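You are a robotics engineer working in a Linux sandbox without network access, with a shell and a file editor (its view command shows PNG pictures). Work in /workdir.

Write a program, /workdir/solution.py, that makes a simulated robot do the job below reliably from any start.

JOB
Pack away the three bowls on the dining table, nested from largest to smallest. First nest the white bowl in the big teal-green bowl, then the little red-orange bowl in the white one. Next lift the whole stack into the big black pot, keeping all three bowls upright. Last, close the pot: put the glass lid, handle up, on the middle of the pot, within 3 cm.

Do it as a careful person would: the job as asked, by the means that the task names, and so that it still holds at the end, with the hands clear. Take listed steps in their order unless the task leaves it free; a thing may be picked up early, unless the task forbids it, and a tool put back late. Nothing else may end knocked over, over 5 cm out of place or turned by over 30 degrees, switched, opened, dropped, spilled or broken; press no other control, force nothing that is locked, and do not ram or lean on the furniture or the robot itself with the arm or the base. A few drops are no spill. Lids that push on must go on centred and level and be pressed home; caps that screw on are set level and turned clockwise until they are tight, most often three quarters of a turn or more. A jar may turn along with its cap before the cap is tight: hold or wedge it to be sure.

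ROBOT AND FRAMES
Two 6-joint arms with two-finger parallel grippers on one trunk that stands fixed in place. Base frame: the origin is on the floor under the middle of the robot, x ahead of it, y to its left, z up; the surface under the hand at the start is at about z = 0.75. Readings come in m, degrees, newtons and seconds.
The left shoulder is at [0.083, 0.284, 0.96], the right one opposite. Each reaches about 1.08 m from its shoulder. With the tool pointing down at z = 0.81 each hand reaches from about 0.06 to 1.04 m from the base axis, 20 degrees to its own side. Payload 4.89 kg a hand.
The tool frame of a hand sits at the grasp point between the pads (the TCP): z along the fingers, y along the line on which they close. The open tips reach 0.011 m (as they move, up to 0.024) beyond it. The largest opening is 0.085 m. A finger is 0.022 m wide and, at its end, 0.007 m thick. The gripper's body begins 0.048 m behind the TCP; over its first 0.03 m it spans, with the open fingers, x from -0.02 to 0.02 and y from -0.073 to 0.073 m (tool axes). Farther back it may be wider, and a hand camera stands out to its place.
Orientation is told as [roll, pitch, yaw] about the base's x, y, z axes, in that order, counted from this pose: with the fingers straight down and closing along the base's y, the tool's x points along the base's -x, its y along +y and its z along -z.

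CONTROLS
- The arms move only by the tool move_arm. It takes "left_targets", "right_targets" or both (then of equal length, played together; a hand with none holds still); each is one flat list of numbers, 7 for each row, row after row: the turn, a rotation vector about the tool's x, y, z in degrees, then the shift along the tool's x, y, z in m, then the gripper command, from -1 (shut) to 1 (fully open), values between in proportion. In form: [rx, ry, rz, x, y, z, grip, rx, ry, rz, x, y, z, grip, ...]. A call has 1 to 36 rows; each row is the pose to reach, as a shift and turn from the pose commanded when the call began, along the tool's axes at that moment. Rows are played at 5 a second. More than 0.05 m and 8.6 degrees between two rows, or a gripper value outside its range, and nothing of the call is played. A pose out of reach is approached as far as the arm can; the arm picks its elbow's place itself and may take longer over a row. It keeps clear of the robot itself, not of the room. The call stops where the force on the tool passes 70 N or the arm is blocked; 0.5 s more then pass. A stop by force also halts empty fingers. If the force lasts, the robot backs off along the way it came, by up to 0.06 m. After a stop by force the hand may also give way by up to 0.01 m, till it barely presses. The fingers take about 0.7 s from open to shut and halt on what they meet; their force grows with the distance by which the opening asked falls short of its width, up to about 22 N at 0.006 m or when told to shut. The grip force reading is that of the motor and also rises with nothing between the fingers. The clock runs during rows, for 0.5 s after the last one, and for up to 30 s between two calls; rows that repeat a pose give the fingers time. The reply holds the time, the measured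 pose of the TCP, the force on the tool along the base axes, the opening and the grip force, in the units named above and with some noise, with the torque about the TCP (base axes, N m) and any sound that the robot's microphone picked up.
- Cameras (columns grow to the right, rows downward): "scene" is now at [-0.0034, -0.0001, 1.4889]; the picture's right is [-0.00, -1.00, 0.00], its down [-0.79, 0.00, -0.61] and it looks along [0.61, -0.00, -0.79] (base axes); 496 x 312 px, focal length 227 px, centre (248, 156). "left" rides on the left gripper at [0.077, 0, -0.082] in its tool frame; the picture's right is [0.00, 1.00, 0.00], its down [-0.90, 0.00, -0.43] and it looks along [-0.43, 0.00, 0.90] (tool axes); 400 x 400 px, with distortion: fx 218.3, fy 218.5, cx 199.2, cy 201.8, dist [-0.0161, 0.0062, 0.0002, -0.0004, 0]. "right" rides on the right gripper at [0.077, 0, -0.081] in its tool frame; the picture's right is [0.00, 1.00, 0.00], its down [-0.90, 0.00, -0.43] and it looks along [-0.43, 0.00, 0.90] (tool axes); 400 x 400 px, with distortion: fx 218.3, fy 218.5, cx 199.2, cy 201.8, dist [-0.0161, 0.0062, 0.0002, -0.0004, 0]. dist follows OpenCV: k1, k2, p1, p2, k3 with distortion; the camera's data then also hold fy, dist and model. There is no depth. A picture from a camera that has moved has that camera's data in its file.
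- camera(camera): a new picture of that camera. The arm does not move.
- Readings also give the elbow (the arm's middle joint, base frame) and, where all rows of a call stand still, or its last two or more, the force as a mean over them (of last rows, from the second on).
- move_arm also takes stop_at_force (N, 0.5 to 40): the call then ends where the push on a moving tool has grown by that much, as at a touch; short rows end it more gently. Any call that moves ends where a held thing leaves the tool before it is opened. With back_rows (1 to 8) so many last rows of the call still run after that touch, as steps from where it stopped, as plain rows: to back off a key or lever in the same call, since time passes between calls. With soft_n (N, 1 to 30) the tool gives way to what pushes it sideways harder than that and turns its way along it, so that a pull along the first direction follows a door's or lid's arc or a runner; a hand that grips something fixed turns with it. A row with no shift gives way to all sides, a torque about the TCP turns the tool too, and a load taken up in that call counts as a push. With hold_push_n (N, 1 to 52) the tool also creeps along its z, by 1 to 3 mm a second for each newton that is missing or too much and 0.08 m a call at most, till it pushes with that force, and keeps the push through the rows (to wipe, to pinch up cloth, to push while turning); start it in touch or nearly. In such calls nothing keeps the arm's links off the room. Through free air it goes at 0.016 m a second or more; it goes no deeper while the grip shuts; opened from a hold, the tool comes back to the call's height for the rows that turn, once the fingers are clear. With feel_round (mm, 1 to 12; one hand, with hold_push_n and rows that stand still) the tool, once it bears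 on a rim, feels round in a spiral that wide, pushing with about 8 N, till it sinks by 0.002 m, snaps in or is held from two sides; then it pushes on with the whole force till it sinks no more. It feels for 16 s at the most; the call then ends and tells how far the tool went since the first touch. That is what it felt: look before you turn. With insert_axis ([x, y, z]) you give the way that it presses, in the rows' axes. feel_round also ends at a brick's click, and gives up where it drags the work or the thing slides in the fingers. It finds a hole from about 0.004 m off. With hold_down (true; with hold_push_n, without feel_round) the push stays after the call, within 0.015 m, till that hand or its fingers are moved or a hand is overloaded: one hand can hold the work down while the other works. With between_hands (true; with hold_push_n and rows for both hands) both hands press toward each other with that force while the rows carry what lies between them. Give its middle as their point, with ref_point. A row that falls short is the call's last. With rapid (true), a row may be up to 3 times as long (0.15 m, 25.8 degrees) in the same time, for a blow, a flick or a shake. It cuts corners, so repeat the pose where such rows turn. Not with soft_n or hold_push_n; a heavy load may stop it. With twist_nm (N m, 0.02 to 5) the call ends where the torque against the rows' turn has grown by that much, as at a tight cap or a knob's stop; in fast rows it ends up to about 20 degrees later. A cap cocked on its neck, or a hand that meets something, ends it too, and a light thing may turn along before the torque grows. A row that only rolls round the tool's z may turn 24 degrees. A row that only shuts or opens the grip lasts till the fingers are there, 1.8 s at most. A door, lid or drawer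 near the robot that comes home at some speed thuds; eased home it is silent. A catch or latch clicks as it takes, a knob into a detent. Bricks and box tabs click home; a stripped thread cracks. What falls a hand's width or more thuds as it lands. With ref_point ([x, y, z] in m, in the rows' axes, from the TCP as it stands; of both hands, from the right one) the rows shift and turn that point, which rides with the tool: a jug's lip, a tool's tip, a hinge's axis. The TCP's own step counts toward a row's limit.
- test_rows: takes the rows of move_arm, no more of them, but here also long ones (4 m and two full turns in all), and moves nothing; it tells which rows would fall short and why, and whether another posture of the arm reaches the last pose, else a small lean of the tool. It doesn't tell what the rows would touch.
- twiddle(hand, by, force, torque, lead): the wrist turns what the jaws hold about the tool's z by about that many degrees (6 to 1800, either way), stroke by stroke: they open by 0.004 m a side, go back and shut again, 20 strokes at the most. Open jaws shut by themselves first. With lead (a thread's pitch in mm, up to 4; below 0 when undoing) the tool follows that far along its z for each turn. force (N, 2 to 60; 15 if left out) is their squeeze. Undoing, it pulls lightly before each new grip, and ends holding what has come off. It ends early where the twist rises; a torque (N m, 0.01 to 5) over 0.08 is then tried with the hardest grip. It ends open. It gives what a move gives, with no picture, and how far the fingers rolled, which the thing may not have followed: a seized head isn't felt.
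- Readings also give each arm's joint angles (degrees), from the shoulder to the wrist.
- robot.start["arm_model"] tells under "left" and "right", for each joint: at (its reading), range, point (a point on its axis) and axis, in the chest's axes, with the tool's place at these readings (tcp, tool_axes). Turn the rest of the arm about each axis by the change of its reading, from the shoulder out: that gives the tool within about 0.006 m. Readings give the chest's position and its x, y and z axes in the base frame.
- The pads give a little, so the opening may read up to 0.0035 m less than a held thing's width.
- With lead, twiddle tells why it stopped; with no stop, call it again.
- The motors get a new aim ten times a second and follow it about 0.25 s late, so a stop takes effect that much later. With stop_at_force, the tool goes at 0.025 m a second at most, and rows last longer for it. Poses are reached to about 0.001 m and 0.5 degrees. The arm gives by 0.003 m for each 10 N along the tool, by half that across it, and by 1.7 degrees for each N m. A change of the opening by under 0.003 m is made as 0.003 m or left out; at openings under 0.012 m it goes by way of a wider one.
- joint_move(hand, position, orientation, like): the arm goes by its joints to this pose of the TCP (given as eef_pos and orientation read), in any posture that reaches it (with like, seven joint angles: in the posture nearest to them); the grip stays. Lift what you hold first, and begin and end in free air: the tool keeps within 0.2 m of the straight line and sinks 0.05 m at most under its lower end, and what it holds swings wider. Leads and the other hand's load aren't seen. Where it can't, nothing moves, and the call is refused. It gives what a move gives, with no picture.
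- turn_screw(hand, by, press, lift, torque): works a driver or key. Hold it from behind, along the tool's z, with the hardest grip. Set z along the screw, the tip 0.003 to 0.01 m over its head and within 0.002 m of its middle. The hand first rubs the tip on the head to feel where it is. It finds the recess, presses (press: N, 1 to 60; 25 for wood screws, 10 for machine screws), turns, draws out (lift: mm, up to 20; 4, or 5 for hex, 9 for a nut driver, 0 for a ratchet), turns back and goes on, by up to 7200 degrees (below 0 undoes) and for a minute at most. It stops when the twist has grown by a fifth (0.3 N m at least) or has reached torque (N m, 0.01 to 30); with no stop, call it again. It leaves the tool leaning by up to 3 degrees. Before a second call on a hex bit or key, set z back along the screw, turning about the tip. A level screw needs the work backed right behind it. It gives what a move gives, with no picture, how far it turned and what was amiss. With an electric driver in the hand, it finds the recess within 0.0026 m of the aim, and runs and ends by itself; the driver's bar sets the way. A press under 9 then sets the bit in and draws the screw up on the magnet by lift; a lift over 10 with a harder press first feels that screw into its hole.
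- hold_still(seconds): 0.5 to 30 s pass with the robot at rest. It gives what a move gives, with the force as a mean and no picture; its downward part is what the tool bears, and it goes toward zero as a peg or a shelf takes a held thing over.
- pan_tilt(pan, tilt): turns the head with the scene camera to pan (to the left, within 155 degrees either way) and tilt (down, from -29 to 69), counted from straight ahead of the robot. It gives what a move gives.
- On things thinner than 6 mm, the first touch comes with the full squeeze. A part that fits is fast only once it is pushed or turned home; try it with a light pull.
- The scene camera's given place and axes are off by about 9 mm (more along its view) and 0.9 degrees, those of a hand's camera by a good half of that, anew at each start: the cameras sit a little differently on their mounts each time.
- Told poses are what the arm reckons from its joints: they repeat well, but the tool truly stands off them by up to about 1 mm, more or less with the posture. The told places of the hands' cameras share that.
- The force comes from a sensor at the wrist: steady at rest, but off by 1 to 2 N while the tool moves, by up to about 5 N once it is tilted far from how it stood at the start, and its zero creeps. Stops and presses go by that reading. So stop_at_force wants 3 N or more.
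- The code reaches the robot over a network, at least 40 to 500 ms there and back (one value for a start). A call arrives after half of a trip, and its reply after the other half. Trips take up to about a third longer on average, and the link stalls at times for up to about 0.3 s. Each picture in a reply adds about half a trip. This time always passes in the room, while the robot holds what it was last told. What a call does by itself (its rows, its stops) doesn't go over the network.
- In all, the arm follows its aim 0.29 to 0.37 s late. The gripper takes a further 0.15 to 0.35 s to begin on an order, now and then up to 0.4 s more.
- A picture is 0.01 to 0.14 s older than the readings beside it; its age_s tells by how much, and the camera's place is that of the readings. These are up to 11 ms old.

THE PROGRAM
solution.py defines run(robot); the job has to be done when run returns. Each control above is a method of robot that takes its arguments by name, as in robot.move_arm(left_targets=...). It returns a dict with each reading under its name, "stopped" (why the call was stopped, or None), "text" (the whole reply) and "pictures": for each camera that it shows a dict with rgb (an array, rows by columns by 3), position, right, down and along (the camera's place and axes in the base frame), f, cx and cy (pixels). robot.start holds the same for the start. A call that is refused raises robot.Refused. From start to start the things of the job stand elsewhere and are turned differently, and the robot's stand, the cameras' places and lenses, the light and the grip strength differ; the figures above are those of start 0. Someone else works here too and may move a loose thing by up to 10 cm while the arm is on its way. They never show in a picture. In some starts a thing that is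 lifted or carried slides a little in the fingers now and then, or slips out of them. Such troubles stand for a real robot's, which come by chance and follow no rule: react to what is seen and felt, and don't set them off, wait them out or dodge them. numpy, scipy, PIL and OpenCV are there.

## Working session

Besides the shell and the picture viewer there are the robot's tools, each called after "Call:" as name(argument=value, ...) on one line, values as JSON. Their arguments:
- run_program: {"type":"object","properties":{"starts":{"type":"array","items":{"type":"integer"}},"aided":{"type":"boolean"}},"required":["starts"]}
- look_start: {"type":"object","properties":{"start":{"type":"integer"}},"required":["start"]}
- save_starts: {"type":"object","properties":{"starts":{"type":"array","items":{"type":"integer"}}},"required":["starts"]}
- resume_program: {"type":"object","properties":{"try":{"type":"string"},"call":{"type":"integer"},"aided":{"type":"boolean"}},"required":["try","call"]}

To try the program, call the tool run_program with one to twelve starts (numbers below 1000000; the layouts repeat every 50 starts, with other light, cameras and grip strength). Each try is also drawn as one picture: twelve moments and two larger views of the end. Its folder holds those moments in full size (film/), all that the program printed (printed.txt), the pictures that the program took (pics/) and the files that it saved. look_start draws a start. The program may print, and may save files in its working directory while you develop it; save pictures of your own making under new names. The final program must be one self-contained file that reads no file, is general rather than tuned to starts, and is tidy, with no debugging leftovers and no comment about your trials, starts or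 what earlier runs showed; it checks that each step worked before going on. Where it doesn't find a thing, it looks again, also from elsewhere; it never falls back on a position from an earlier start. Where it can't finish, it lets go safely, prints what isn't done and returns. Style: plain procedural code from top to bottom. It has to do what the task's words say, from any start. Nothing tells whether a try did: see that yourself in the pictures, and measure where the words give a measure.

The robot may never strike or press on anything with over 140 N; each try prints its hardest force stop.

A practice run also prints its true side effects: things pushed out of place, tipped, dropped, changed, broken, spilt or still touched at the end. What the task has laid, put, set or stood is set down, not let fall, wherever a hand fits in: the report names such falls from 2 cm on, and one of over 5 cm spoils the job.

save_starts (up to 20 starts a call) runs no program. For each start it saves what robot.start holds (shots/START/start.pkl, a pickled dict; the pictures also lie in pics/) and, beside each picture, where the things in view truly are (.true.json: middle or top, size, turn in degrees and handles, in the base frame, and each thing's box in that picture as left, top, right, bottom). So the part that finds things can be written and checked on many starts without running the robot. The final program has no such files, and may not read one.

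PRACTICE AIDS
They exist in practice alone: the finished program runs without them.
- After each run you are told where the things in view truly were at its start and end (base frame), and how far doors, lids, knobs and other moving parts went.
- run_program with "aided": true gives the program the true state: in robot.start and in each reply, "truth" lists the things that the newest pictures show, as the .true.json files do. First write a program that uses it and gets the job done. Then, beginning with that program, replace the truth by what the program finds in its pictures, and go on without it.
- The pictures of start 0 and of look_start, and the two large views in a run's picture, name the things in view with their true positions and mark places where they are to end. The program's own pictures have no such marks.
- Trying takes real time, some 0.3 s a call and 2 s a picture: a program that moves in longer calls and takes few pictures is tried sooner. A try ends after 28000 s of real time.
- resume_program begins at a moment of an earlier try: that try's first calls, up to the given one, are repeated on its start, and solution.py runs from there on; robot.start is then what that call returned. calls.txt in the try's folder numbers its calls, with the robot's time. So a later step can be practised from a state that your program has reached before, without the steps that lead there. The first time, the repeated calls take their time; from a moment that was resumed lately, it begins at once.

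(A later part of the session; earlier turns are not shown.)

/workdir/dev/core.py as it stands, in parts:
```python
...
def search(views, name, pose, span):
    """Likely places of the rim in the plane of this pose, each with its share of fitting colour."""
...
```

Call:
run_program(starts=[2,4,5,6,10], aided=true)

```text
start 2: the program ran to its end; ended at 273 s after 135 calls; force stops 1, the hardest at 70 N; side effects: bowl was dropped, not set down; soup bowl was let fall 6 cm into its place; picture: runs/008_start2/film.png
truly, at the start (base frame, m): soup bowl middle [0.393, 0.293, 0.783], turned 64.0 degrees; snack bowl middle [0.411, 0.026, 0.796], turned 176.0 degrees; salsa bowl middle [0.61, 0.32, 0.772], turned 90.0 degrees; stock pot top [0.706, 0.045, 0.755], turned 85.0 degrees; pot lid middle [0.618, -0.33, 0.783], turned 17.0 degrees; stock pot middle [0.706, 0.045, 0.816], turned 85.0 degrees; domino middle [0.627, 0.46, 0.754], turned -118.0 degrees; domino middle [0.692, 0.444, 0.754], turned 164.0 degrees; domino middle [0.644, 0.41, 0.754], turned 152.0 degrees; domino middle [0.581, 0.412, 0.754], turned 137.0 degrees; domino middle [0.57, 0.462, 0.754], turned -176.0 degrees; domino middle [0.684, 0.529, 0.754], turned 126.0 degrees; domino middle [0.621, 0.531, 0.754], turned 157.0 degrees; domino middle [0.734, 0.413, 0.754], turned -129.0 degrees; domino middle [0.738, 0.537, 0.754], turned -83.0 degrees; domino middle [0.564, 0.359, 0.754], turned 160.0 degrees
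truly, at the end (base frame, m): soup bowl middle [0.437, 0.018, 0.789], turned 78.0 degrees; snack bowl middle [0.435, 0.032, 0.795], turned 165.0 degrees; salsa bowl middle [0.435, 0.004, 0.785], turned 105.0 degrees; stock pot top [0.706, 0.045, 0.755], turned 85.0 degrees; pot lid middle [0.618, -0.33, 0.783], turned 17.0 degrees; stock pot middle [0.706, 0.045, 0.816], turned 85.0 degrees; domino box middle [0.43, 0.55, 0.775], turned 94.0 degrees; domino middle [0.535, 0.547, 0.754], turned -26.0 degrees; domino middle [0.553, 0.591, 0.754], turned -84.0 degrees; domino middle [0.57, 0.462, 0.754], turned -176.0 degrees; domino middle [0.6, 0.594, 0.754], turned 123.0 degrees; domino middle [0.581, 0.412, 0.754], turned 137.0 degrees; domino middle [0.621, 0.531, 0.754], turned 157.0 degrees; domino middle [0.627, 0.46, 0.754], turned -118.0 degrees; domino middle [0.562, 0.362, 0.754], turned 162.0 degrees; domino middle [0.644, 0.41, 0.754], turned 152.0 degrees
d28 H0.15 gf43 w13/12 forced keep=True F-9.6 [t21 w19 r18 y0.01 dw0.015 dr0.014] low z0.882 [t16 w14 r13 y0.01 dw0.016 dr0.014] end t0 w0 r0 y-0.00 dw0.014 dr0.013
d16 H0.15 gf44 w8/7 forced keep=True F-9.9 [t54 w45 r43 y0.07 dw0.013 dr0.010] low z0.959 [t54 w45 r42 y0.07 dw0.014 dr0.009] end t0 w0 r0 y0.13 dw0.016 dr0.013
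d22 H0.15 gf43 w12/8 forced keep=True F-9.7 [t31 w12 r10 y0.10 dw0.026 dr0.015] low z0.881 [t13 w7 r7 y0.12 dw0.028 dr0.015] end t0 w0 r0 y0.11 dw0.001 dr0.002
d28 H0.1 gf43 w9/10 forced keep=True F-9.5 [t19 w15 r13 y0.09 dw0.019 dr0.015] low z0.872 [t13 w8 r7 y0.10 dw0.020 dr0.015] end t0 w0 r0 y0.09 dw0.010 dr0.014
d16 H0.1 gf44 w7/7 forced keep=True F-9.0 [t47 w15 r15 y0.02 dw0.030 dr0.014] low z0.940 [t45 w14 r13 y0.03 dw0.031 dr0.014] end t0 w0 r0 y-0.02 dw0.007 dr0.014
d22 H0.1 gf44 w8/8 forced keep=True F-10.0 [t31 w20 r18 y0.01 dw0.022 dr0.013] low z0.885 [t15 w15 r15 y-0.01 dw0.014 dr0.013] end t0 w0 r0 y0.00 dw0.015 dr0.013
d28 H0.15 gf44 w9/13 forced keep=True F-9.6 [t20 w10 r9 y0.02 dw0.022 dr0.014] low z0.880 [t16 w16 r16 y0.02 dw0.015 dr0.013] end t0 w0 r0 y0.03 dw0.014 dr0.014

start 4: the program ran to its end; ended at 248 s after 125 calls; force stops 0; side effects: snack bowl was dropped, not set down; snack bowl was let fall 7 cm into its place; picture: runs/008_start4/film.png
truly, at the start (base frame, m): soup bowl middle [0.34, 0.384, 0.783], turned -32.0 degrees; snack bowl middle [0.372, 0.08, 0.796], turned 147.0 degrees; salsa bowl middle [0.56, 0.37, 0.772], turned 90.0 degrees; stock pot top [0.67, 0.08, 0.755], turned 90.0 degrees; pot lid middle [0.404, -0.275, 0.783], turned -90.0 degrees; stock pot middle [0.67, 0.08, 0.816], turned 90.0 degrees; domino middle [0.514, 0.409, 0.754], turned 160.0 degrees; domino middle [0.532, 0.461, 0.754], turned 137.0 degrees; domino middle [0.52, 0.511, 0.754], turned -176.0 degrees; domino box middle [0.38, 0.6, 0.775], turned 94.0 degrees; domino middle [0.577, 0.51, 0.754], turned -118.0 degrees; domino middle [0.594, 0.46, 0.754], turned 152.0 degrees; domino middle [0.485, 0.597, 0.754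], turned -26.0 degrees; domino middle [0.571, 0.581, 0.754], turned 157.0 degrees
truly, at the end (base frame, m): soup bowl middle [0.359, -0.083, 0.789], turned -47.0 degrees; snack bowl middle [0.374, -0.088, 0.795], turned 132.0 degrees; salsa bowl middle [0.355, -0.091, 0.785], turned -50.0 degrees; stock pot top [0.67, 0.08, 0.755], turned 90.0 degrees; pot lid middle [0.405, -0.28, 0.783], turned -90.0 degrees; stock pot middle [0.67, 0.08, 0.816], turned 90.0 degrees; domino box middle [0.38, 0.6, 0.775], turned 94.0 degrees; domino middle [0.52, 0.511, 0.754], turned -176.0 degrees; domino middle [0.485, 0.597, 0.754], turned -26.0 degrees; domino middle [0.532, 0.461, 0.754], turned 137.0 degrees; domino middle [0.513, 0.412, 0.754], turned 161.0 degrees; domino middle [0.577, 0.51, 0.754], turned -118.0 degrees; domino middle [0.503, 0.641, 0.754], turned -84.0 degrees; domino middle [0.571, 0.581, 0.754], turned 157.0 degrees; domino middle [0.594, 0.46, 0.754], turned 152.0 degrees; domino middle [0.55, 0.644, 0.754], turned 123.0 degrees
d22 H0.15 gf25 w12/12 forced keep=False F-0.3 [t5 w5 r5 y-0.13 dw0.015 dr0.001] end t5 w5 r5 y-0.13 dw0.015 dr0.001
d28 H0.15 gf25 w13/16 forced keep=True F-10.0 [t33 w29 r26 y-0.10 dw0.016 dr0.013] low z0.881 [t18 w14 r12 y-0.11 dw0.019 dr0.016] end t0 w0 r0 y-0.10 dw0.010 dr0.003
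d16 H0.15 gf25 w7/7 forced keep=False F-0.5 [t0 w0 r0 y0.18 dw0.016 dr0.012] end t0 w0 r0 y0.18 dw0.016 dr0.012
d22 H0.1 gf24 w11/8 forced keep=True F-9.3 [t47 w46 r43 y0.12 dw0.008 dr0.011] low z0.929 [t41 w40 r37 y0.13 dw0.010 dr0.012] end t0 w0 r0 y0.09 dw0.016 dr0.013
d28 H0.1 gf25 w10/9 forced keep=True F-9.5 [t44 w43 r40 y0.04 dw0.011 dr0.010] low z0.922 [t38 w37 r34 y0.05 dw0.012 dr0.012] end t0 w0 r0 y0.01 dw0.005 dr0.010
d16 H0.1 gf25 w7/7 forced keep=True F-9.0 [t51 w46 r37 y0.07 dw0.013 dr0.013] low z0.946 [t50 w45 r37 y0.07 dw0.013 dr0.012] end t0 w0 r0 y0.13 dw0.016 dr0.004
d22 H0.15 gf25 w12/8 forced keep=False F0.0 [t0 w0 r0 y-0.09 dw0.016 dr0.009] end t0 w0 r0 y-0.09 dw0.016 dr0.009

start 5: the program ran to its end; ended at 260 s after 124 calls; force stops 0; side effects: none; picture: runs/008_start5/film.png
truly, at the start (base frame, m): soup bowl middle [0.485, 0.3, 0.783], turned -1.0 degrees; snack bowl middle [0.441, 0.064, 0.796], turned -169.0 degrees; salsa bowl middle [0.66, 0.37, 0.772], turned 90.0 degrees; stock pot top [0.77, 0.08, 0.755], turned 90.0 degrees; pot lid middle [0.719, -0.276, 0.783], turned 110.0 degrees; stock pot middle [0.77, 0.08, 0.816], turned 90.0 degrees; domino middle [0.614, 0.409, 0.754], turned 160.0 degrees; domino middle [0.632, 0.461, 0.754], turned 137.0 degrees; domino middle [0.62, 0.511, 0.754], turned -176.0 degrees; domino box middle [0.48, 0.6, 0.775], turned 94.0 degrees; domino middle [0.694, 0.46, 0.754], turned 152.0 degrees; domino middle [0.677, 0.51, 0.754], turned -118.0 degrees; domino middle [0.585, 0.597, 0.754], turned -26.0 degrees
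truly, at the end (base frame, m): soup bowl middle [0.452, 0.149, 0.789], turned 13.0 degrees; snack bowl middle [0.453, 0.159, 0.795], turned -165.0 degrees; salsa bowl middle [0.451, 0.163, 0.785], turned 165.0 degrees; pot lid middle [0.719, -0.276, 0.783], turned 110.0 degrees; stock pot middle [0.77, 0.08, 0.816], turned 90.0 degrees; domino box middle [0.48, 0.6, 0.775], turned 94.0 degrees; domino middle [0.585, 0.597, 0.754], turned -26.0 degrees; domino middle [0.62, 0.511, 0.754], turned -176.0 degrees; domino middle [0.632, 0.461, 0.754], turned 137.0 degrees; domino middle [0.603, 0.641, 0.754], turned -84.0 degrees; domino middle [0.613, 0.411, 0.754], turned 160.0 degrees; domino middle [0.677, 0.51, 0.754], turned -118.0 degrees; domino middle [0.671, 0.581, 0.754], turned 157.0 degrees; domino middle [0.65, 0.644, 0.754], turned 123.0 degrees; domino middle [0.694, 0.46, 0.754], turned 152.0 degrees
d22 H0.15 gf43 w9/8 forced keep=True F-9.6 [t46 w37 r34 y0.01 dw0.015 dr0.012] low z0.931 [t39 w30 r27 y0.02 dw0.016 dr0.014] end t0 w0 r0 y-0.02 dw0.004 dr0.002
d28 H0.15 gf42 w9/9 forced keep=True F-10.4 [t19 w17 r15 y-0.01 dw0.016 dr0.016] low z0.875 [t14 w13 r10 y-0.01 dw0.016 dr0.016] end t0 w0 r0 y0.00 dw0.016 dr0.013
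d16 H0.15 gf43 w6/6 forced keep=False F-0.2 [t0 w0 r0 y0.25 dw0.016 dr0.004] end t0 w0 r0 y0.25 dw0.016 dr0.004
d22 H0.1 gf42 w8/8 forced keep=True F-10.7 [t40 w19 r19 y0.20 dw0.026 dr0.011] low z0.890 [t17 w7 r7 y0.23 dw0.029 dr0.014] end t0 w0 r0 y0.21 dw0.012 dr0.015
d28 H0.1 gf43 w9/9 OWN keep=True F-10.0 [t18 w18 r16 y0.20 dw0.014 dr0.014] low z0.874 [t15 w15 r14 y0.20 dw0.015 dr0.014] end t0 w0 r0 y0.18 dw0.015 dr0.012
d16 H0.1 gf43 w6/6 OWN keep=True F-9.5 [t47 w34 r32 y0.12 dw0.017 dr0.011] low z0.932 [t41 w29 r27 y0.13 dw0.019 dr0.012] end t0 w0 r0 y0.09 dw0.000 dr0.003
d22 H0.15 gf43 w8/8 OWN keep=True F-9.9 [t33 w8 r8 y0.13 dw0.030 dr0.013] low z0.914 [t32 w7 r7 y0.13 dw0.030 dr0.013] end t0 w0 r0 y0.16 dw0.010 dr0.014

start 6: the program ran to its end; ended at 231 s after 121 calls; force stops 0; side effects: snack bowl was dropped, not set down; snack bowl was let fall 7 cm into its place; picture: runs/008_start6/film.png
truly, at the start (base frame, m): soup bowl middle [0.395, 0.343, 0.783], turned -175.0 degrees; snack bowl middle [0.358, 0.098, 0.796], turned -2.0 degrees; salsa bowl middle [0.56, 0.37, 0.772], turned 90.0 degrees; stock pot top [0.67, 0.08, 0.755], turned 90.0 degrees; pot lid middle [0.583, -0.28, 0.783], turned 89.0 degrees; stock pot middle [0.67, 0.08, 0.816], turned 90.0 degrees; domino middle [0.531, 0.462, 0.754], turned 137.0 degrees; domino middle [0.514, 0.409, 0.754], turned 160.0 degrees; domino middle [0.52, 0.512, 0.754], turned -176.0 degrees; domino middle [0.593, 0.46, 0.754], turned 152.0 degrees; domino middle [0.577, 0.51, 0.754], turned -118.0 degrees; domino middle [0.485, 0.597, 0.754], turned -26.0 degrees; domino middle [0.571, 0.581, 0.754], turned 157.0 degrees; domino box middle [0.38, 0.6, 0.775],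 turned 94.0 degrees; domino middle [0.642, 0.494, 0.754], turned 164.0 degrees; domino middle [0.634, 0.579, 0.754], turned 126.0 degrees
truly, at the end (base frame, m): soup bowl middle [0.386, 0.271, 0.789], turned 163.0 degrees; snack bowl middle [0.382, 0.259, 0.795], turned 12.0 degrees; salsa bowl middle [0.379, 0.265, 0.785], turned -119.0 degrees; stock pot top [0.67, 0.08, 0.755], turned 90.0 degrees; pot lid middle [0.583, -0.28, 0.783], turned 89.0 degrees; stock pot middle [0.67, 0.08, 0.816], turned 90.0 degrees; domino box middle [0.38, 0.6, 0.775], turned 94.0 degrees; domino middle [0.52, 0.512, 0.754], turned -176.0 degrees; domino middle [0.485, 0.597, 0.754], turned -26.0 degrees; domino middle [0.531, 0.462, 0.754], turned 137.0 degrees; domino middle [0.512, 0.412, 0.754], turned 161.0 degrees; domino middle [0.577, 0.51, 0.754], turned -118.0 degrees; domino middle [0.503, 0.641, 0.754], turned -84.0 degrees; domino middle [0.571, 0.581, 0.754], turned 157.0 degrees; domino middle [0.593, 0.46, 0.754], turned 152.0 degrees; domino middle [0.55, 0.644, 0.754], turned 123.0 degrees
d16 H0.15 gf27 w10/10 forced keep=False F-0.2 [t0 w0 r0 y-0.15 dw0.011 dr0.009] end t0 w0 r0 y-0.15 dw0.011 dr0.009
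d22 H0.15 gf27 w12/11 forced keep=False F0.3 [t0 w0 r0 y0.07 dw0.002 dr0.009] end t0 w0 r0 y0.07 dw0.002 dr0.009
d28 H0.15 gf27 w13/13 forced keep=False F-0.3 [t0 w0 r0 y-0.10 dw0.009 dr0.009] end t0 w0 r0 y-0.10 dw0.009 dr0.009
d16 H0.1 gf28 w9/9 forced keep=True F-9.2 [t48 w43 r40 y-0.04 dw0.013 dr0.010] low z0.945 [t47 w42 r39 y-0.04 dw0.012 dr0.011] end t0 w0 r0 y0.01 dw0.011 dr0.003
d22 H0.1 gf27 w8/8 forced keep=True F-9.3 [t46 w43 r40 y0.07 dw0.011 dr0.010] low z0.929 [t41 w38 r35 y0.06 dw0.012 dr0.012] end t0 w0 r0 y0.10 dw0.006 dr0.007
d28 H0.1 gf27 w10/10 forced keep=True F-9.7 [t41 w38 r36 y0.06 dw0.013 dr0.011] low z0.921 [t39 w36 r34 y0.06 dw0.013 dr0.012] end t0 w0 r0 y0.02 dw0.013 dr0.010
d16 H0.15 gf26 w7/7 forced keep=False F-0.1 [t0 w0 r0 y0.26 dw0.013 dr0.009] end t0 w0 r0 y0.26 dw0.013 dr0.009

start 10: the program ran to its end; ended at 241 s after 124 calls; force stops 1, the hardest at 70 N; side effects: snack bowl was dropped, not set down; picture: runs/008_start10/film.png
truly, at the start (base frame, m): soup bowl middle [0.432, 0.29, 0.783], turned 165.0 degrees; snack bowl middle [0.515, 0.031, 0.796], turned 94.0 degrees; salsa bowl middle [0.66, 0.37, 0.772], turned 90.0 degrees; stock pot top [0.77, 0.08, 0.755], turned 90.0 degrees; pot lid middle [0.691, -0.28, 0.783], turned -176.0 degrees; stock pot middle [0.77, 0.08, 0.816], turned 90.0 degrees; domino middle [0.614, 0.409, 0.754], turned 160.0 degrees
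truly, at the end (base frame, m): soup bowl middle [0.517, -0.066, 0.789], turned 171.0 degrees; snack bowl middle [0.518, -0.068, 0.795], turned 103.0 degrees; salsa bowl middle [0.521, -0.076, 0.785], turned 120.0 degrees; stock pot top [0.77, 0.08, 0.755], turned 90.0 degrees; pot lid middle [0.691, -0.28, 0.783], turned -176.0 degrees; stock pot middle [0.77, 0.08, 0.816], turned 90.0 degrees; domino box middle [0.48, 0.6, 0.775], turned 94.0 degrees; domino middle [0.585, 0.597, 0.754], turned -26.0 degrees; domino middle [0.62, 0.511, 0.754], turned -176.0 degrees; domino middle [0.608, 0.417, 0.754], turned 161.0 degrees; domino middle [0.632, 0.461, 0.754], turned 137.0 degrees; domino middle [0.603, 0.641, 0.754], turned -84.0 degrees; domino middle [0.677, 0.51, 0.754], turned -118.0 degrees; domino middle [0.671, 0.581, 0.754], turned 157.0 degrees; domino middle [0.65, 0.644, 0.754], turned 123.0 degrees; domino middle [0.694, 0.46, 0.754], turned 152.0 degrees
d22 H0.15 gf39 w11/12 OWN keep=True F-10.0 [t28 w27 r25 y0.06 dw0.014 dr0.012] low z0.889 [t18 w17 r16 y0.05 dw0.015 dr0.014] end t0 w0 r0 y0.07 dw0.013 dr0.012
d28 H0.15 gf39 w11/15 OWN keep=True F-6.6 [t32 w31 r30 y0.03 dw0.018 dr0.012] low z0.897 [t25 w25 r23 y0.04 dw0.019 dr0.012] end t0 w0 r0 y0.01 dw0.004 dr0.008
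d16 H0.15 gf39 w7/7 forced keep=False F-0.3 [t0 w0 r0 y0.25 dw0.012 dr0.013] end t0 w0 r0 y0.25 dw0.012 dr0.013
d22 H0.1 gf38 w8/8 forced keep=True F-10.3 [t34 w19 r19 y0.21 dw0.022 dr0.012] low z0.852 [t1 w1 r1 y0.25 dw0.012 dr0.012] end t0 w0 r0 y0.25 dw0.009 dr0.011
d28 H0.1 gf39 w9/10 forced keep=True F-10.1 [t20 w6 r5 y0.23 dw0.024 dr0.015] low z0.870 [t12 w12 r12 y0.24 dw0.014 dr0.013] end t0 w0 r0 y0.23 dw0.015 dr0.013
d16 H0.1 gf39 w6/7 forced keep=True F-1.3 [t47 w43 r39 y0.16 dw0.012 dr0.011] low z0.945 [t47 w43 r39 y0.16 dw0.012 dr0.011] end t0 w0 r0 y0.11 dw0.013 dr0.011
d22 H0.15 gf39 w12/8 forced keep=False F0.0 [t0 w0 r0 y-0.07 dw0.002 dr0.011] end t0 w0 r0 y-0.07 dw0.002 dr0.011
```

```bash
cd /workdir; cat > dev/stat.py <<'EOF'
import sys,re,glob,collections,numpy as np
D=collections.defaultdict(list)
for f in [g for a in sys.argv[1:] for g in sorted(glob.glob(f'/workdir/runs/{a}*/log.txt'))]:
    ctx=''
    for l in open(f):
        m=re.match(r'#\d+ pic\d+ \w+ (.*)',l)
        if m: ctx='>'.join([x for x in m[1].split('>') if x not in('stack_in_pot','survey')][-2:]); top=m[1].split('>')[0]
        m=re.match(r'\s+spot (\w+) (\S+) span (\S+) geo (\S+) cpu \S+ (.*)',l)
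        if m:
            e=re.search(r'tilt (\S+) ERR \[(\S+) (\S+)\] dz (\S+) truetilt (\S+)',m[5])
            D[(m[1],ctx if m[2]!='scene' else '',m[2],m[3])].append((float(m[4]),*([float(x) for x in e.groups()] if e else [np.nan]*5),'NONE' in m[5]))
for k in sorted(D):
    a=np.array(D[k]); ok=a[a[:,-1]==0]; no=a[a[:,-1]==1]
    s=f'{k[0]:5s} {k[1]:24s} {k[2]:10s} {k[3]:5s} n={len(ok):3d}'
    if len(ok): s+=f' geo {ok[:,0].min():.2f}/{np.median(ok[:,0]):.2f} ex {np.nanmean(ok[:,2]):4.1f}/{np.nanmax(abs(ok[:,2])):4.1f} ey {np.nanmean(ok[:,3]):4.1f}/{np.nanmax(abs(ok[:,3])):4.1f} dz {np.nanmin(ok[:,4]):4.1f}..{np.nanmax(ok[:,4]):4.1f} dtilt {np.nanmax(abs(ok[:,1]-ok[:,5])):.1f}'
    if len(no): s+=f' NONE {len(no)} max {no[:,0].max():.2f}'
    print(s)
EOF
python3 dev/stat.py 007 2>/dev/null; grep -h "handle" runs/007*/log.txt | tr -s ' \n' ' '
```

```text
lid                            scene      0.6   n=  6 geo 0.39/0.45 ex  0.0/ 9.6 ey  6.9/19.7 dz -8.7..12.0 dtilt 0.7
lid   calibrate                right      0.04  n= 24 geo 0.41/0.46 ex -0.8/ 8.8 ey  1.2/ 9.0 dz -4.4.. 6.7 dtilt 1.2
lid   calibrate>find           right      0.18  n=  6 geo 0.45/0.47 ex -1.5/ 8.8 ey  1.7/ 8.9 dz -3.5.. 6.4 dtilt 0.7
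lid   close>find               right      0.18  n= 13 geo 0.37/0.44 ex  0.2/ 2.3 ey  0.2/ 1.7 dz -0.3.. 1.0 dtilt 0.8
lid   close>take               right      0.006 n=  7 geo 0.05/0.08 ex  0.9/ 3.0 ey  1.1/ 3.2 dz -0.0.. 1.0 dtilt 0.6
lid   close>take               right      0.12  n=  7 geo 0.20/0.31 ex  0.3/ 2.0 ey  1.1/ 2.1 dz -0.1.. 0.7 dtilt 0.6
lid   set_on_pot>lift          right      0.025 n=  7 geo 0.07/0.08 ex -2.7/ 9.1 ey  3.4/ 6.5 dz -1.6.. 3.2 dtilt 2.6
lid   set_on_pot>line_up       left+right 0.025 n=  9 geo 0.18/0.27 ex -0.1/ 1.9 ey  0.5/ 1.5 dz -0.2.. 5.9 dtilt 0.6
pot                            scene      0.6   n=  6 geo 0.40/0.46 ex -1.1/12.4 ey  6.4/19.2 dz -9.8.. 9.8 dtilt 0.6
pot   find                     left       0.18  n=  6 geo 0.44/0.46 ex  0.2/ 1.7 ey  0.0/ 1.4 dz -1.3..-0.2 dtilt 0.6
pot   set_in_pot>line_up       left+right 0.13  n= 12 geo 0.28/0.35 ex  0.0/ 1.0 ey  0.2/ 1.8 dz -1.9.. 0.2 dtilt 0.7
pot   set_on_pot>line_up       left+right 0.13  n=  9 geo 0.26/0.28 ex -0.2/ 1.6 ey  0.4/ 1.1 dz -1.5.. 0.1 dtilt 0.3
pot   stow>find                left       0.18  n= 16 geo 0.41/0.44 ex  0.1/ 1.6 ey  0.1/ 1.6 dz -1.4.. 0.1 dtilt 0.8
red                            scene      0.6   n=  6 geo 0.37/0.45 ex -5.1/20.2 ey  3.8/16.6 dz -1.9..-0.0 dtilt 2.0
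red   nest>find                left       0.18  n=  6 geo 0.35/0.42 ex -0.0/ 1.3 ey -1.0/ 2.3 dz -0.2.. 2.9 dtilt 1.8
red   nest>take                left       0.006 n=  6 geo 0.26/0.29 ex  0.9/ 2.4 ey -1.9/ 2.7 dz -0.5.. 1.4 dtilt 1.8
red   nest>take                left       0.12  n=  6 geo 0.32/0.37 ex -0.2/ 1.7 ey -1.3/ 1.9 dz -0.7.. 2.2 dtilt 1.8
red   nested>find              left       0.04  n= 22 geo 0.39/0.43 ex  0.3/ 2.3 ey -0.1/ 1.5 dz -3.4..-0.5 dtilt 1.0 NONE 6 max 0.04
red   set_in_bowl>lift         left       0.025 n=  6 geo 0.23/0.28 ex  0.1/ 2.8 ey -2.0/ 3.2 dz  0.8.. 4.5 dtilt 1.3
red   set_in_bowl>line_up      left       0.025 n=  6 geo 0.27/0.34 ex -0.3/ 4.2 ey -2.1/ 4.8 dz  3.8..10.1 dtilt 1.1
teal                           scene      0.6   n=  6 geo 0.41/0.45 ex -1.7/10.6 ey  5.0/12.5 dz -6.6.. 8.8 dtilt 0.4
teal  nested>find              left       0.18  n= 61 geo 0.30/0.38 ex  0.6/ 4.4 ey  0.1/ 2.2 dz -3.5.. 1.1 dtilt 2.7
teal  set_in_bowl>line_up      left       0.13  n=  6 geo 0.20/0.22 ex  0.5/ 1.8 ey  0.2/ 1.2 dz  0.0.. 0.9 dtilt 1.5
teal  set_in_pot>lift          left+right 0.025 n=  8 geo 0.24/0.29 ex  0.6/ 1.9 ey  0.1/ 1.1 dz -1.0.. 1.9 dtilt 2.0
teal  stow>take                left+right 0.006 n=  9 geo 0.27/0.37 ex  0.2/ 1.5 ey  0.4/ 1.5 dz  0.1.. 0.9 dtilt 1.5
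teal  stow>take                left+right 0.12  n= 10 geo 0.20/0.32 ex  0.4/ 1.7 ey  0.3/ 1.2 dz  0.1.. 1.3 dtilt 1.5
white                          scene      0.6   n=  6 geo 0.42/0.48 ex -3.4/16.5 ey  3.6/11.8 dz -2.3.. 9.1 dtilt 0.1
white calibrate                left       0.04  n= 24 geo 0.45/0.49 ex  0.3/ 7.1 ey  0.3/ 9.4 dz -9.6..11.3 dtilt 1.3
white calibrate>find           left       0.18  n=  6 geo 0.47/0.48 ex  0.5/ 7.5 ey  0.3/ 6.3 dz -9.0..10.8 dtilt 0.6
white nest>find                left       0.18  n=  9 geo 0.46/0.48 ex -0.1/ 1.5 ey  0.2/ 0.9 dz -0.2.. 0.6 dtilt 0.4
white nest>take                left       0.006 n=  7 geo 0.21/0.26 ex  0.0/ 1.7 ey  0.2/ 1.2 dz -0.3.. 0.7 dtilt 0.4
white nest>take                left       0.12  n=  9 geo 0.23/0.46 ex -1.2/ 8.0 ey  0.7/ 5.3 dz -0.5.. 0.6 dtilt 0.4
white nested>find              left       0.04  n= 50 geo 0.44/0.47 ex  0.1/ 2.6 ey  0.0/ 1.5 dz -2.2.. 0.0 dtilt 1.0 NONE 9 max 0.07
white set_in_bowl>lift         left       0.025 n=  7 geo 0.18/0.22 ex  0.1/ 2.6 ey -1.1/ 6.8 dz  2.6.. 8.0 dtilt 1.6
white set_in_bowl>line_up      left       0.025 n=  5 geo 0.18/0.23 ex -0.1/ 1.5 ey -3.0/ 4.7 dz  9.6..13.7 dtilt 0.4 NONE 1 max 0.05
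white set_in_bowl>line_up      left       0.13  n=  6 geo 0.39/0.48 ex  0.0/ 2.0 ey  0.2/ 1.0 dz -1.3..-0.3 dtilt 0.6
 handle 12.0 true 11.0 handle 18.0 true 17.0 handle 64.5 true 70.0 handle 109.5 true 110.0 handle 88.5 true 89.0 handle 114.0 true -71.0 handle 117.0 true -65.0 
```

```bash
cd /workdir; ls; ls dev runs; cat dev/build.sh; wc -l dev/core.py; sed -n 1,420p dev/core.py
```

```text
dev
pics
runs
shots
solution.py
start0
tab.py
tools_mont.py
v
dev:
build.sh
core.py
data.py
e1.py
e2.py
e3.py
e4.py
e5.py
harness.py
lib0.py
mounts.pkl
see.py
see_v1.py
stat.py
t1.py
t2.py
t3.py
t4.py
t5.py
t6.py
x1.py

runs:
002_start0
003_start0
004_start0
005_start0
006_start1
006_start10
006_start14
006_start4
007_start0
007_start2
007_start3
007_start5
007_start6
007_start7
008_start10
008_start2
008_start4
008_start5
008_start6
#!/bin/sh
cd /workdir; if [ "$1" = final ]; then cp dev/core.py solution.py; else cat dev/core.py dev/harness.py > solution.py; fi; python3 -c "import ast;ast.parse(open('solution.py').read())"; python3 -m pyflakes dev/core.py 2>/dev/null; wc -l solution.py
842 dev/core.py
"""Nests three bowls, lifts the stack into the pot and closes the pot with its lid.

Every thing is found by its round rim. The left hand moves the single bowls, both
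hands lift the stack by opposite sides of its rim, and the right hand moves the lid.

A rim's pose is (x, y, z, tilt about x, tilt about y) in metres and radians.
A hand's pose is (x, y, z, roll, pitch, yaw) in metres and degrees.
"""

import cv2
import numpy as np
from scipy.ndimage import map_coordinates
from scipy.optimize import least_squares
from scipy.signal import fftconvolve
from scipy.spatial.transform import Rotation

UP = np.array([0.0, 0.0, 1.0])
TABLE = 0.75

# Each rim: its radius, its height over the thing's foot, and half its thickness.
RIMS = {
    "teal": (0.103, 0.0894, 0.002),
    "white": (0.0731, 0.0633, 0.002),
    "red": (0.0478, 0.0415, 0.002),
    "pot": (0.1275, 0.134, 0.0035),
    "lid": (0.1254, 0.0038, 0.0036),
}
BOWLS = ("teal", "white", "red")
WALL_SLOPE = 14.0
BOWL_FLOOR = 0.007
POT_FLOOR = 0.005
POT_HEIGHT = 0.132

HANDS = ("left", "right")
ARM_BASE = {"left": np.array([0.06, 0.42, 0.0]), "right": np.array([0.06, -0.42, 0.0])}
PARKED = {"left": np.array([0.45, 0.52, 1.1, 0, 0, 0]), "right": np.array([0.45, -0.52, 1.1, 0, 0, 0])}
WIDE = 0.085
FINGER_TIP = 0.024
CLEAR_HEIGHT = 0.93
VIEW_HEIGHT = {"teal": 1.0, "white": 0.95, "red": 0.93, "pot": 1.07, "lid": 1.05}

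# How far a rim's height and tilt may be off what is expected.
KNOWN = (0.001, 0.005)
LOOSE = (0.008, 0.05)
ATTEMPTS = 6

link = {}
readings = {}
opening = {"left": WIDE, "right": WIDE}
attitude = {}
mount = {"left": np.zeros(6), "right": np.zeros(6), "scene": np.zeros(6)}
place = {}
load = {}


# ---------------------------------------------------------------- geometry

def turn(vector):
    return Rotation.from_rotvec(vector).as_matrix()


def bearing(degrees):
    return np.array([np.cos(np.radians(degrees)), np.sin(np.radians(degrees)), 0.0])


def heading(vector):
    return np.degrees(np.arctan2(vector[1], vector[0]))


def way(start, goal):
    """The level vector from one pose to another."""
    return np.r_[goal[:2] - start[:2], 0.0]


def distance(start, goal):
    return np.linalg.norm(way(start, goal))


def moved(pose, offset):
    return np.r_[pose[:3] + offset, pose[3:]]


def tool_axes(angles):
    return Rotation.from_euler("xyz", angles, degrees=True).as_matrix() * [-1, 1, -1]


def tool_pose(tips, axes):
    """The hand's pose that has these axes and its shut fingertips at this point."""
    return np.r_[tips - FINGER_TIP * axes[:, 2], Rotation.from_matrix(axes * [-1, 1, -1]).as_euler("xyz", degrees=True)]


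def rim_axes(pose):
    return turn([pose[3], pose[4], 0])


def tilt(pose):
    return np.degrees(np.hypot(pose[3], pose[4]))


def standing(name, point, height=0.0):
    """The rim's pose when the thing stands upright at this point, so high over the table."""
    return np.array([point[0], point[1], TABLE + height + RIMS[name][1], 0.0, 0.0])


def foot_height(name):
    return place[name][2] - RIMS[name][1] - TABLE


def ring_points(name, pose, angles):
    """Points on the rim's middle line, and the outward direction at each."""
    outward = np.c_[np.cos(angles), np.sin(angles), 0 * angles] @ rim_axes(pose).T
    return pose[:3] + RIMS[name][0] * outward, outward


# ---------------------------------------------------------------- moving the hands

def tool(hand):
    return np.r_[readings[hand + "_eef_pos"], readings[hand + "_orientation"]]


def holds(hand):
    return opening[hand] == 0 and readings[hand + "_width"] > 0.0015


def targets(paths):
    """The rows for each hand's path; a path begins with the pose that the hand has."""
    arguments = {}
    for hand, (start, *poses) in paths.items():
        axes, rows = tool_axes(start[3:]), []
        for pose in poses:
            spin = Rotation.from_matrix(axes.T @ tool_axes(pose[3:])).as_rotvec(degrees=True)
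            rows += [*spin, *(pose[:3] - start[:3]) @ axes, 2 * opening[hand] / WIDE - 1]
        arguments[hand + "_targets"] = [float(value) for value in rows]
    return arguments


def in_reach(routes):
    paths = {hand: [tool(hand), *route] for hand, route in routes.items()}
    return "every row is in reach" in link["robot"].test_rows(**targets(paths))["text"]


def follow(lines, step, **options):
    """Takes each hand along its straight line. False if the move was stopped."""
    count = max(max(np.linalg.norm((goal - start)[:3]) / step, np.linalg.norm((goal - start)[3:]) / 7.5)
                for start, goal in lines.values())
    count = int(np.clip(np.ceil(count), 1, 35))
    paths = {hand: [*np.linspace(start, goal, count + 1), goal] for hand, (start, goal) in lines.items()}
    readings.update(link["robot"].move_arm(**targets(paths), **options))
    attitude.update({hand: goal[3:] for hand, (_, goal) in lines.items()})
    return not readings["stopped"]


def move(goals, step=0.04, **options):
    return follow({hand: (tool(hand), goal) for hand, goal in goals.items()}, step, **options)


def shift(hands, offset, step, angles=None, **options):
    """Moves the hands all alike, so that they don't strain what they hold between them."""
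    lines = {hand: (np.r_[0, 0, 0, attitude[hand]], np.r_[offset, attitude[hand] if angles is None else angles])
             for hand in hands}
    return follow(lines, step, **options)


def travel(goals):
    """Takes empty hands up, across and down to their goals."""
    tops = {hand: np.r_[goal[:2], max(goal[2], CLEAR_HEIGHT), goal[3:]] for hand, goal in goals.items()}
    low = {hand: moved(tool(hand), (top[2] - tool(hand)[2]) * UP)
           for hand, top in tops.items() if tool(hand)[2] < top[2] - 0.02}
    if low:
        move(low)
    move(tops)
    if any(goal[2] < CLEAR_HEIGHT for goal in goals.values()):
        move(goals, 0.02)


def park(hands):
    goals = {hand: PARKED[hand] for hand in hands if not holds(hand) and distance(tool(hand), PARKED[hand]) > 0.02}
    if goals:
        travel(goals)


def grip(hands, width):
    opening.update({hand: width for hand in hands})
    readings.update(link["robot"].move_arm(**targets({hand: [tool(hand)] * 2 for hand in hands})))


# ---------------------------------------------------------------- pictures

def project(view, points, correction=None):
    """Pixels and depths of base-frame points."""
    fix = mount[view["camera"]] if correction is None else correction
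    local = ((points - view["position"]) @ view["axes"] - fix[:3]) @ turn(fix[3:])
    depth = local[..., 2]
    flat = np.clip(local[..., :2] / np.maximum(depth, 1e-3)[..., None], -3, 3)
    x, y = flat[..., 0], flat[..., 1]
    k1, k2, p1, p2, k3 = view["dist"]
    r2 = x * x + y * y
    gain = 1 + r2 * (k1 + r2 * (k2 + r2 * k3))
    u = x * gain + 2 * p1 * x * y + p2 * (r2 + 2 * x * x)
    v = y * gain + 2 * p2 * x * y + p1 * (r2 + 2 * y * y)
    return np.stack([u, v], -1) * view["focal"] + view["centre"], depth


def gripper_blocks(hand):
    """Corner points of convex blocks that together cover a gripper."""
    pose, half = tool(hand), max(readings[hand + "_width"], 0) / 2
    tip = FINGER_TIP - 0.013 * (2 * half / WIDE) ** 2.5
    blocks = [[(x, y, z) for x in (-0.02, 0.02) for y in (-0.04, 0.04) for z in (-0.07, -0.048)]]
    for side in (-1, 1):
        finger = [(half, tip), (half + 0.013, tip), (half, tip - 0.045), (half + 0.013, tip - 0.045)]
        knuckle = [(half, tip - 0.044), (half + 0.03, tip - 0.044), (0.005, -0.07), (0.075, -0.07)]
        blocks.append([(x, side * y, z) for x in (-0.012, 0.012) for y, z in finger])
        blocks.append([(x, side * y, z) for x in (-0.02, 0.02) for y, z in knuckle])
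    return [pose[:3] + np.array(block) @ tool_axes(pose[3:]).T for block in blocks]


def blanked(view, blocks):
    """The view without what these convex blocks hide."""
    hidden = np.zeros(view["clear"].shape, np.uint8)
    for block in blocks:
        pixels, depth = project(view, block)
        if depth.min() > 0.005:
            cv2.fillConvexPoly(hidden, cv2.convexHull(pixels.astype(np.int32)), 1)
    return {**view, "clear": view["clear"] * (1 - cv2.dilate(hidden, np.ones((7, 7), np.uint8)))}


def past_load(views):
    """The views without the parts that a held bowl hides."""
    name = load["name"]
    if name not in BOWLS:
        return views
    rim, outward = ring_points(name, place[name], np.linspace(0, 2 * np.pi, 36))
    radius, height, _ = RIMS[name]
    belly = rim - 0.25 * radius * outward - 0.7 * height * rim_axes(place[name])[:, 2]
    return [blanked(view, [np.vstack([rim + 0.002 * outward, belly])]) for view in views]


def make_view(camera, picture):
    rgb = cv2.GaussianBlur(picture["rgb"].astype(np.float32), (0, 0), 0.7)
    view = {
        "camera": camera,
        "rgb": rgb,
        "light": cv2.GaussianBlur(rgb.mean(2), (0, 0), 8) + 30,
        "clear": np.pad(np.ones((rgb.shape[0] - 8, rgb.shape[1] - 8), np.float32), 4),
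        "position": np.array(picture["position"], float),
        "axes": np.array([picture["right"], picture["down"], picture["along"]], float).T,
        "focal": np.array([picture["f"], picture.get("fy", picture["f"])], float),
        "centre": np.array([picture["cx"], picture["cy"]], float),
        "dist": picture.get("dist", np.zeros(5)),
    }
    return blanked(view, gripper_blocks("left") + gripper_blocks("right"))


def photograph(cameras):
    return [make_view(camera, link["robot"].camera(camera=camera)["pictures"][camera]) for camera in cameras]


def sample(image, pixels):
    return map_coordinates(image, [pixels[..., 1], pixels[..., 0]], order=1, mode="constant")


def shade(view, name):
    """An image that is high on this thing's rim and low beside it."""
    r, g, b = np.moveaxis(view["rgb"], 2, 0)
    return {"teal": g - r, "red": r - g}.get(name, view["rgb"].min(2)) / view["light"]


def tint(view, name):
    """An image that is 1 where the colour suits the inside of this thing."""
    r, g, b = np.moveaxis(view["rgb"], 2, 0) + 5
    top = view["rgb"].max(2)
    grey = top - view["rgb"].min(2) < 0.3 * top + 5
    return {
        "teal": (g > 1.2 * r) & (g > 0.95 * b),
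        "white": grey & (top > 70),
        "red": (r > 1.7 * g) & (g > 0.95 * b),
        "pot": top < 70,
        "lid": grey & (top > 45),
    }[name].astype(np.float32)


# ---------------------------------------------------------------- fitting rims

def rim_sides(name):
    """The edges of a rim that show well: 1 is the outer one, -1 the inner one."""
    return (1,) if name in BOWLS else (1, -1)


def search(views, name, pose, span):
    """Likely places of the rim in the plane of this pose, each with its share of fitting colour."""
    radius, _, tube = RIMS[name]
    cell = max(0.002, span / 150)
    axes = rim_axes(pose)
    reach, ring = int(span / cell), int((radius + 0.012) / cell)
    steps = np.arange(-reach - ring, reach + ring + 1) * cell
    plane = pose[:3] + steps[:, None, None] * axes[:, 0] + steps[None, :, None] * axes[:, 1]
    kx, ky = np.mgrid[-ring:ring + 1, -ring:ring + 1] * cell
    kr = np.hypot(kx, ky) + 1e-9
    inside = ((kr > 0.6 * radius) & (kr < 0.95 * radius)).astype(float)
    edges, colour, seen = 0, 0, 1e-3
    for view in views:
        pixels, depth = project(view, plane)
        clear = sample(view["clear"], pixels) * (depth > 0.02)
        dv, du = [sample(slope, pixels) for slope in np.gradient(shade(view, name))]
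        gx, gy = [du * step[..., 0] + dv * step[..., 1] for step in np.gradient(pixels, axis=(0, 1))]
        strength = du ** 2 + dv ** 2
        weight = clear * strength / (strength + 0.04 ** 2) / (np.hypot(gx, gy) + 1e-9)
        pixel = np.linalg.norm(view["position"] - pose[:3]) / view["focal"][0]
        half = tube if name in BOWLS else max(tube, cell, pixel)
        for side in rim_sides(name):
            band = np.exp(-0.5 * ((kr - radius - side * half) / cell) ** 2)
            band *= side / band.sum() / len(rim_sides(name))
            edges = edges + (fftconvolve(gx * weight, band * kx / kr, "valid")
                             + fftconvolve(gy * weight, band * ky / kr, "valid"))
        colour = colour + fftconvolve(sample(tint(view, name), pixels) * clear, inside, "valid")
        seen = seen + fftconvolve(clear, inside, "valid")
    colour = np.clip(colour / seen, 0, 1)
    score = edges * (0.2 + 0.8 * colour)
    least, apart, places = max(0.02, 0.4 * score.max()), int(0.6 * radius / cell), []
    while len(places) < 4 and score.max() > least:
        i, j = np.unravel_index(score.argmax(), score.shape)
        places.append((np.r_[plane[i + ring, j + ring], pose[3:]], colour[i, j]))
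        score[max(0, i - apart):i + apart + 1, max(0, j - apart):j + apart + 1] = 0
    return places


def find_edges(view, name, pose, window):
    """The rim's edges within so many pixels of this pose's outline, and how many should show.

    Each edge is a row: angle on the rim, pixel, outward normal, side, and the
    scale that allows for wider edges close to the camera.
    """
    angles = np.linspace(0, 2 * np.pi, 120, endpoint=False)
    each = np.arange(len(angles))
    points, outward = ring_points(name, pose, angles)
    pixels, depth = project(view, points)
    usable, depth = depth > 0.02, np.maximum(depth, 0.02)
    tangent = project(view, ring_points(name, pose, angles + 0.01)[0])[0] - pixels
    tangent /= np.linalg.norm(tangent, axis=1, keepdims=True) + 1e-9
    normal = tangent[:, ::-1] * [1, -1]
    normal *= np.sign(np.sum(normal * (project(view, points + 0.002 * outward)[0] - pixels), 1))[:, None]
    if name in BOWLS:
        # Where the outer wall shows, the bowl's outline isn't its rim.
        wall = outward - np.tan(np.radians(WALL_SLOPE)) * rim_axes(pose)[:, 2]
        usable &= np.sum(wall * (view["position"] - points), 1) < 0.02 * depth
    scale = np.clip(0.2 / depth, 1, 3)[:, None]
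    offsets = np.arange(-window - 1, window + 1.25, 0.5)
    image, found, expected = shade(view, name), [], 0
    for side in rim_sides(name):
        base = pixels + normal * (side * RIMS[name][2] * view["focal"][0] / depth)[:, None]
        line = base[:, None] + offsets[None, :, None] * (scale * normal)[:, None]
        strips = [sample(image, line + along * (scale * tangent)[:, None]) for along in (-1, 0, 1)]
        profile = sum(strips) / 3
        slope = side * (profile[:, :-2] - profile[:, 2:]) * (sample(view["clear"], line[:, 1:-1]) > 0.5)
        best = np.clip((slope * (1 - 0.4 * (offsets[1:-1] / window) ** 2)).argmax(1), 1, slope.shape[1] - 2)
        a, b, c = (slope[each, best + k] for k in (-1, 0, 1))
        offset = offsets[best + 1] + 0.25 * (a - c) / np.minimum(a - 2 * b + c, -1e-9)
        sideways = np.abs(strips[2] - strips[0])[each, best + 1] / 2
        shown = usable & (sample(view["clear"], base) > 0.5)
        good = shown & (b > 0.015) & (b >= a) & (b >= c) & (sideways < 0.4 * b)
        found.append(np.c_[angles, base + offset[:, None] * scale * normal, normal, side + 0 * angles, scale][good])
        expected += shown.sum()
    return np.vstack(found), expected


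def misfit(view, name, pose, edges, correction=None):
    """Distances in pixels from the found edges to the outline of the rim at this pose."""
    pixels, depth = project(view, ring_points(name, pose, edges[:, 0])[0], correction)
    thickness = edges[:, 5] * RIMS[name][2] * view["focal"][0] / np.maximum(depth, 0.02)
    return (np.sum((edges[:, 1:3] - pixels) * edges[:, 3:5], 1) - thickness) / edges[:, 6]


def refine(views, name, pose, expected, slack):
    """Fits a pose to the rim's edges. Returns it with a score of up to 0.5 for how much fits."""
    start, spread = np.r_[pose[:2], expected[2:]], np.array([0.05, 0.05, slack[0], slack[1], slack[1]])

    def errors(trial):
        return np.concatenate([misfit(view, name, trial, edges) for view, (edges, _) in zip(views, found)])

    def cost(trial, scale):
        error = errors(trial)
        return np.r_[np.sign(error) * scale * np.sqrt(np.log1p((error / scale) ** 2)), 2 * (trial - start) / spread]

    for window in (7, 4, 2.5):
        found = [find_edges(view, name, pose, window) for view in views]
        pose = least_squares(cost, pose, x_scale=[0.002, 0.002, 0.002, 0.02, 0.02], max_nfev=12, args=(window / 4,)).x
    fitting = np.sum(np.abs(errors(pose)) < 1.2)
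    share = fitting / max(1, sum(count for _, count in found))
    return pose, share * min(0.5, fitting / 120 / len(rim_sides(name)))


def spot(views, name, guesses, span, slack, least):
    """The rim's best pose within span of these guesses, or None if none scores enough."""
    best = None
    for guess in guesses:
        for rise in (0,) if slack == KNOWN else (-slack[0], 0, slack[0]):
            for start, colour in search(views, name, moved(guess, rise * UP), span):
                pose, score = refine(views, name, start, guess, slack)
                score *= 0.3 + 0.7 * colour
                if score > least and distance(pose, guess) < 1.5 * span:
                    best, least = pose, score
    return best


def track(views, name, span, slack=KNOWN):
    """Updates a thing's place from close views that show part of its rim. False if they don't."""
    pose = spot(views, name, [place[name]], span, slack, 0.06)
    if pose is not None:
        place[name] = pose
    return pose is not None


def handle_heading(view, pose):
    """The direction of the lid's handle in degrees, from 0 to 180."""
    reach = np.r_[[-0.037] * 4, np.linspace(-0.03, 0.03, 15), [0.037] * 4]
    height = np.r_[np.linspace(0.028, 0.046, 4), [0.056] * 15, np.linspace(0.046, 0.028, 4)]
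    headings = np.arange(0, 180, 1.5)
    arches = np.array([np.outer(reach, bearing(angle)) + np.outer(height, UP) for angle in headings])
    pixels, depth = project(view, pose[:3] + arches @ rim_axes(pose).T)
    normal = np.gradient(pixels, axis=1)[..., ::-1] * [1, -1]
```

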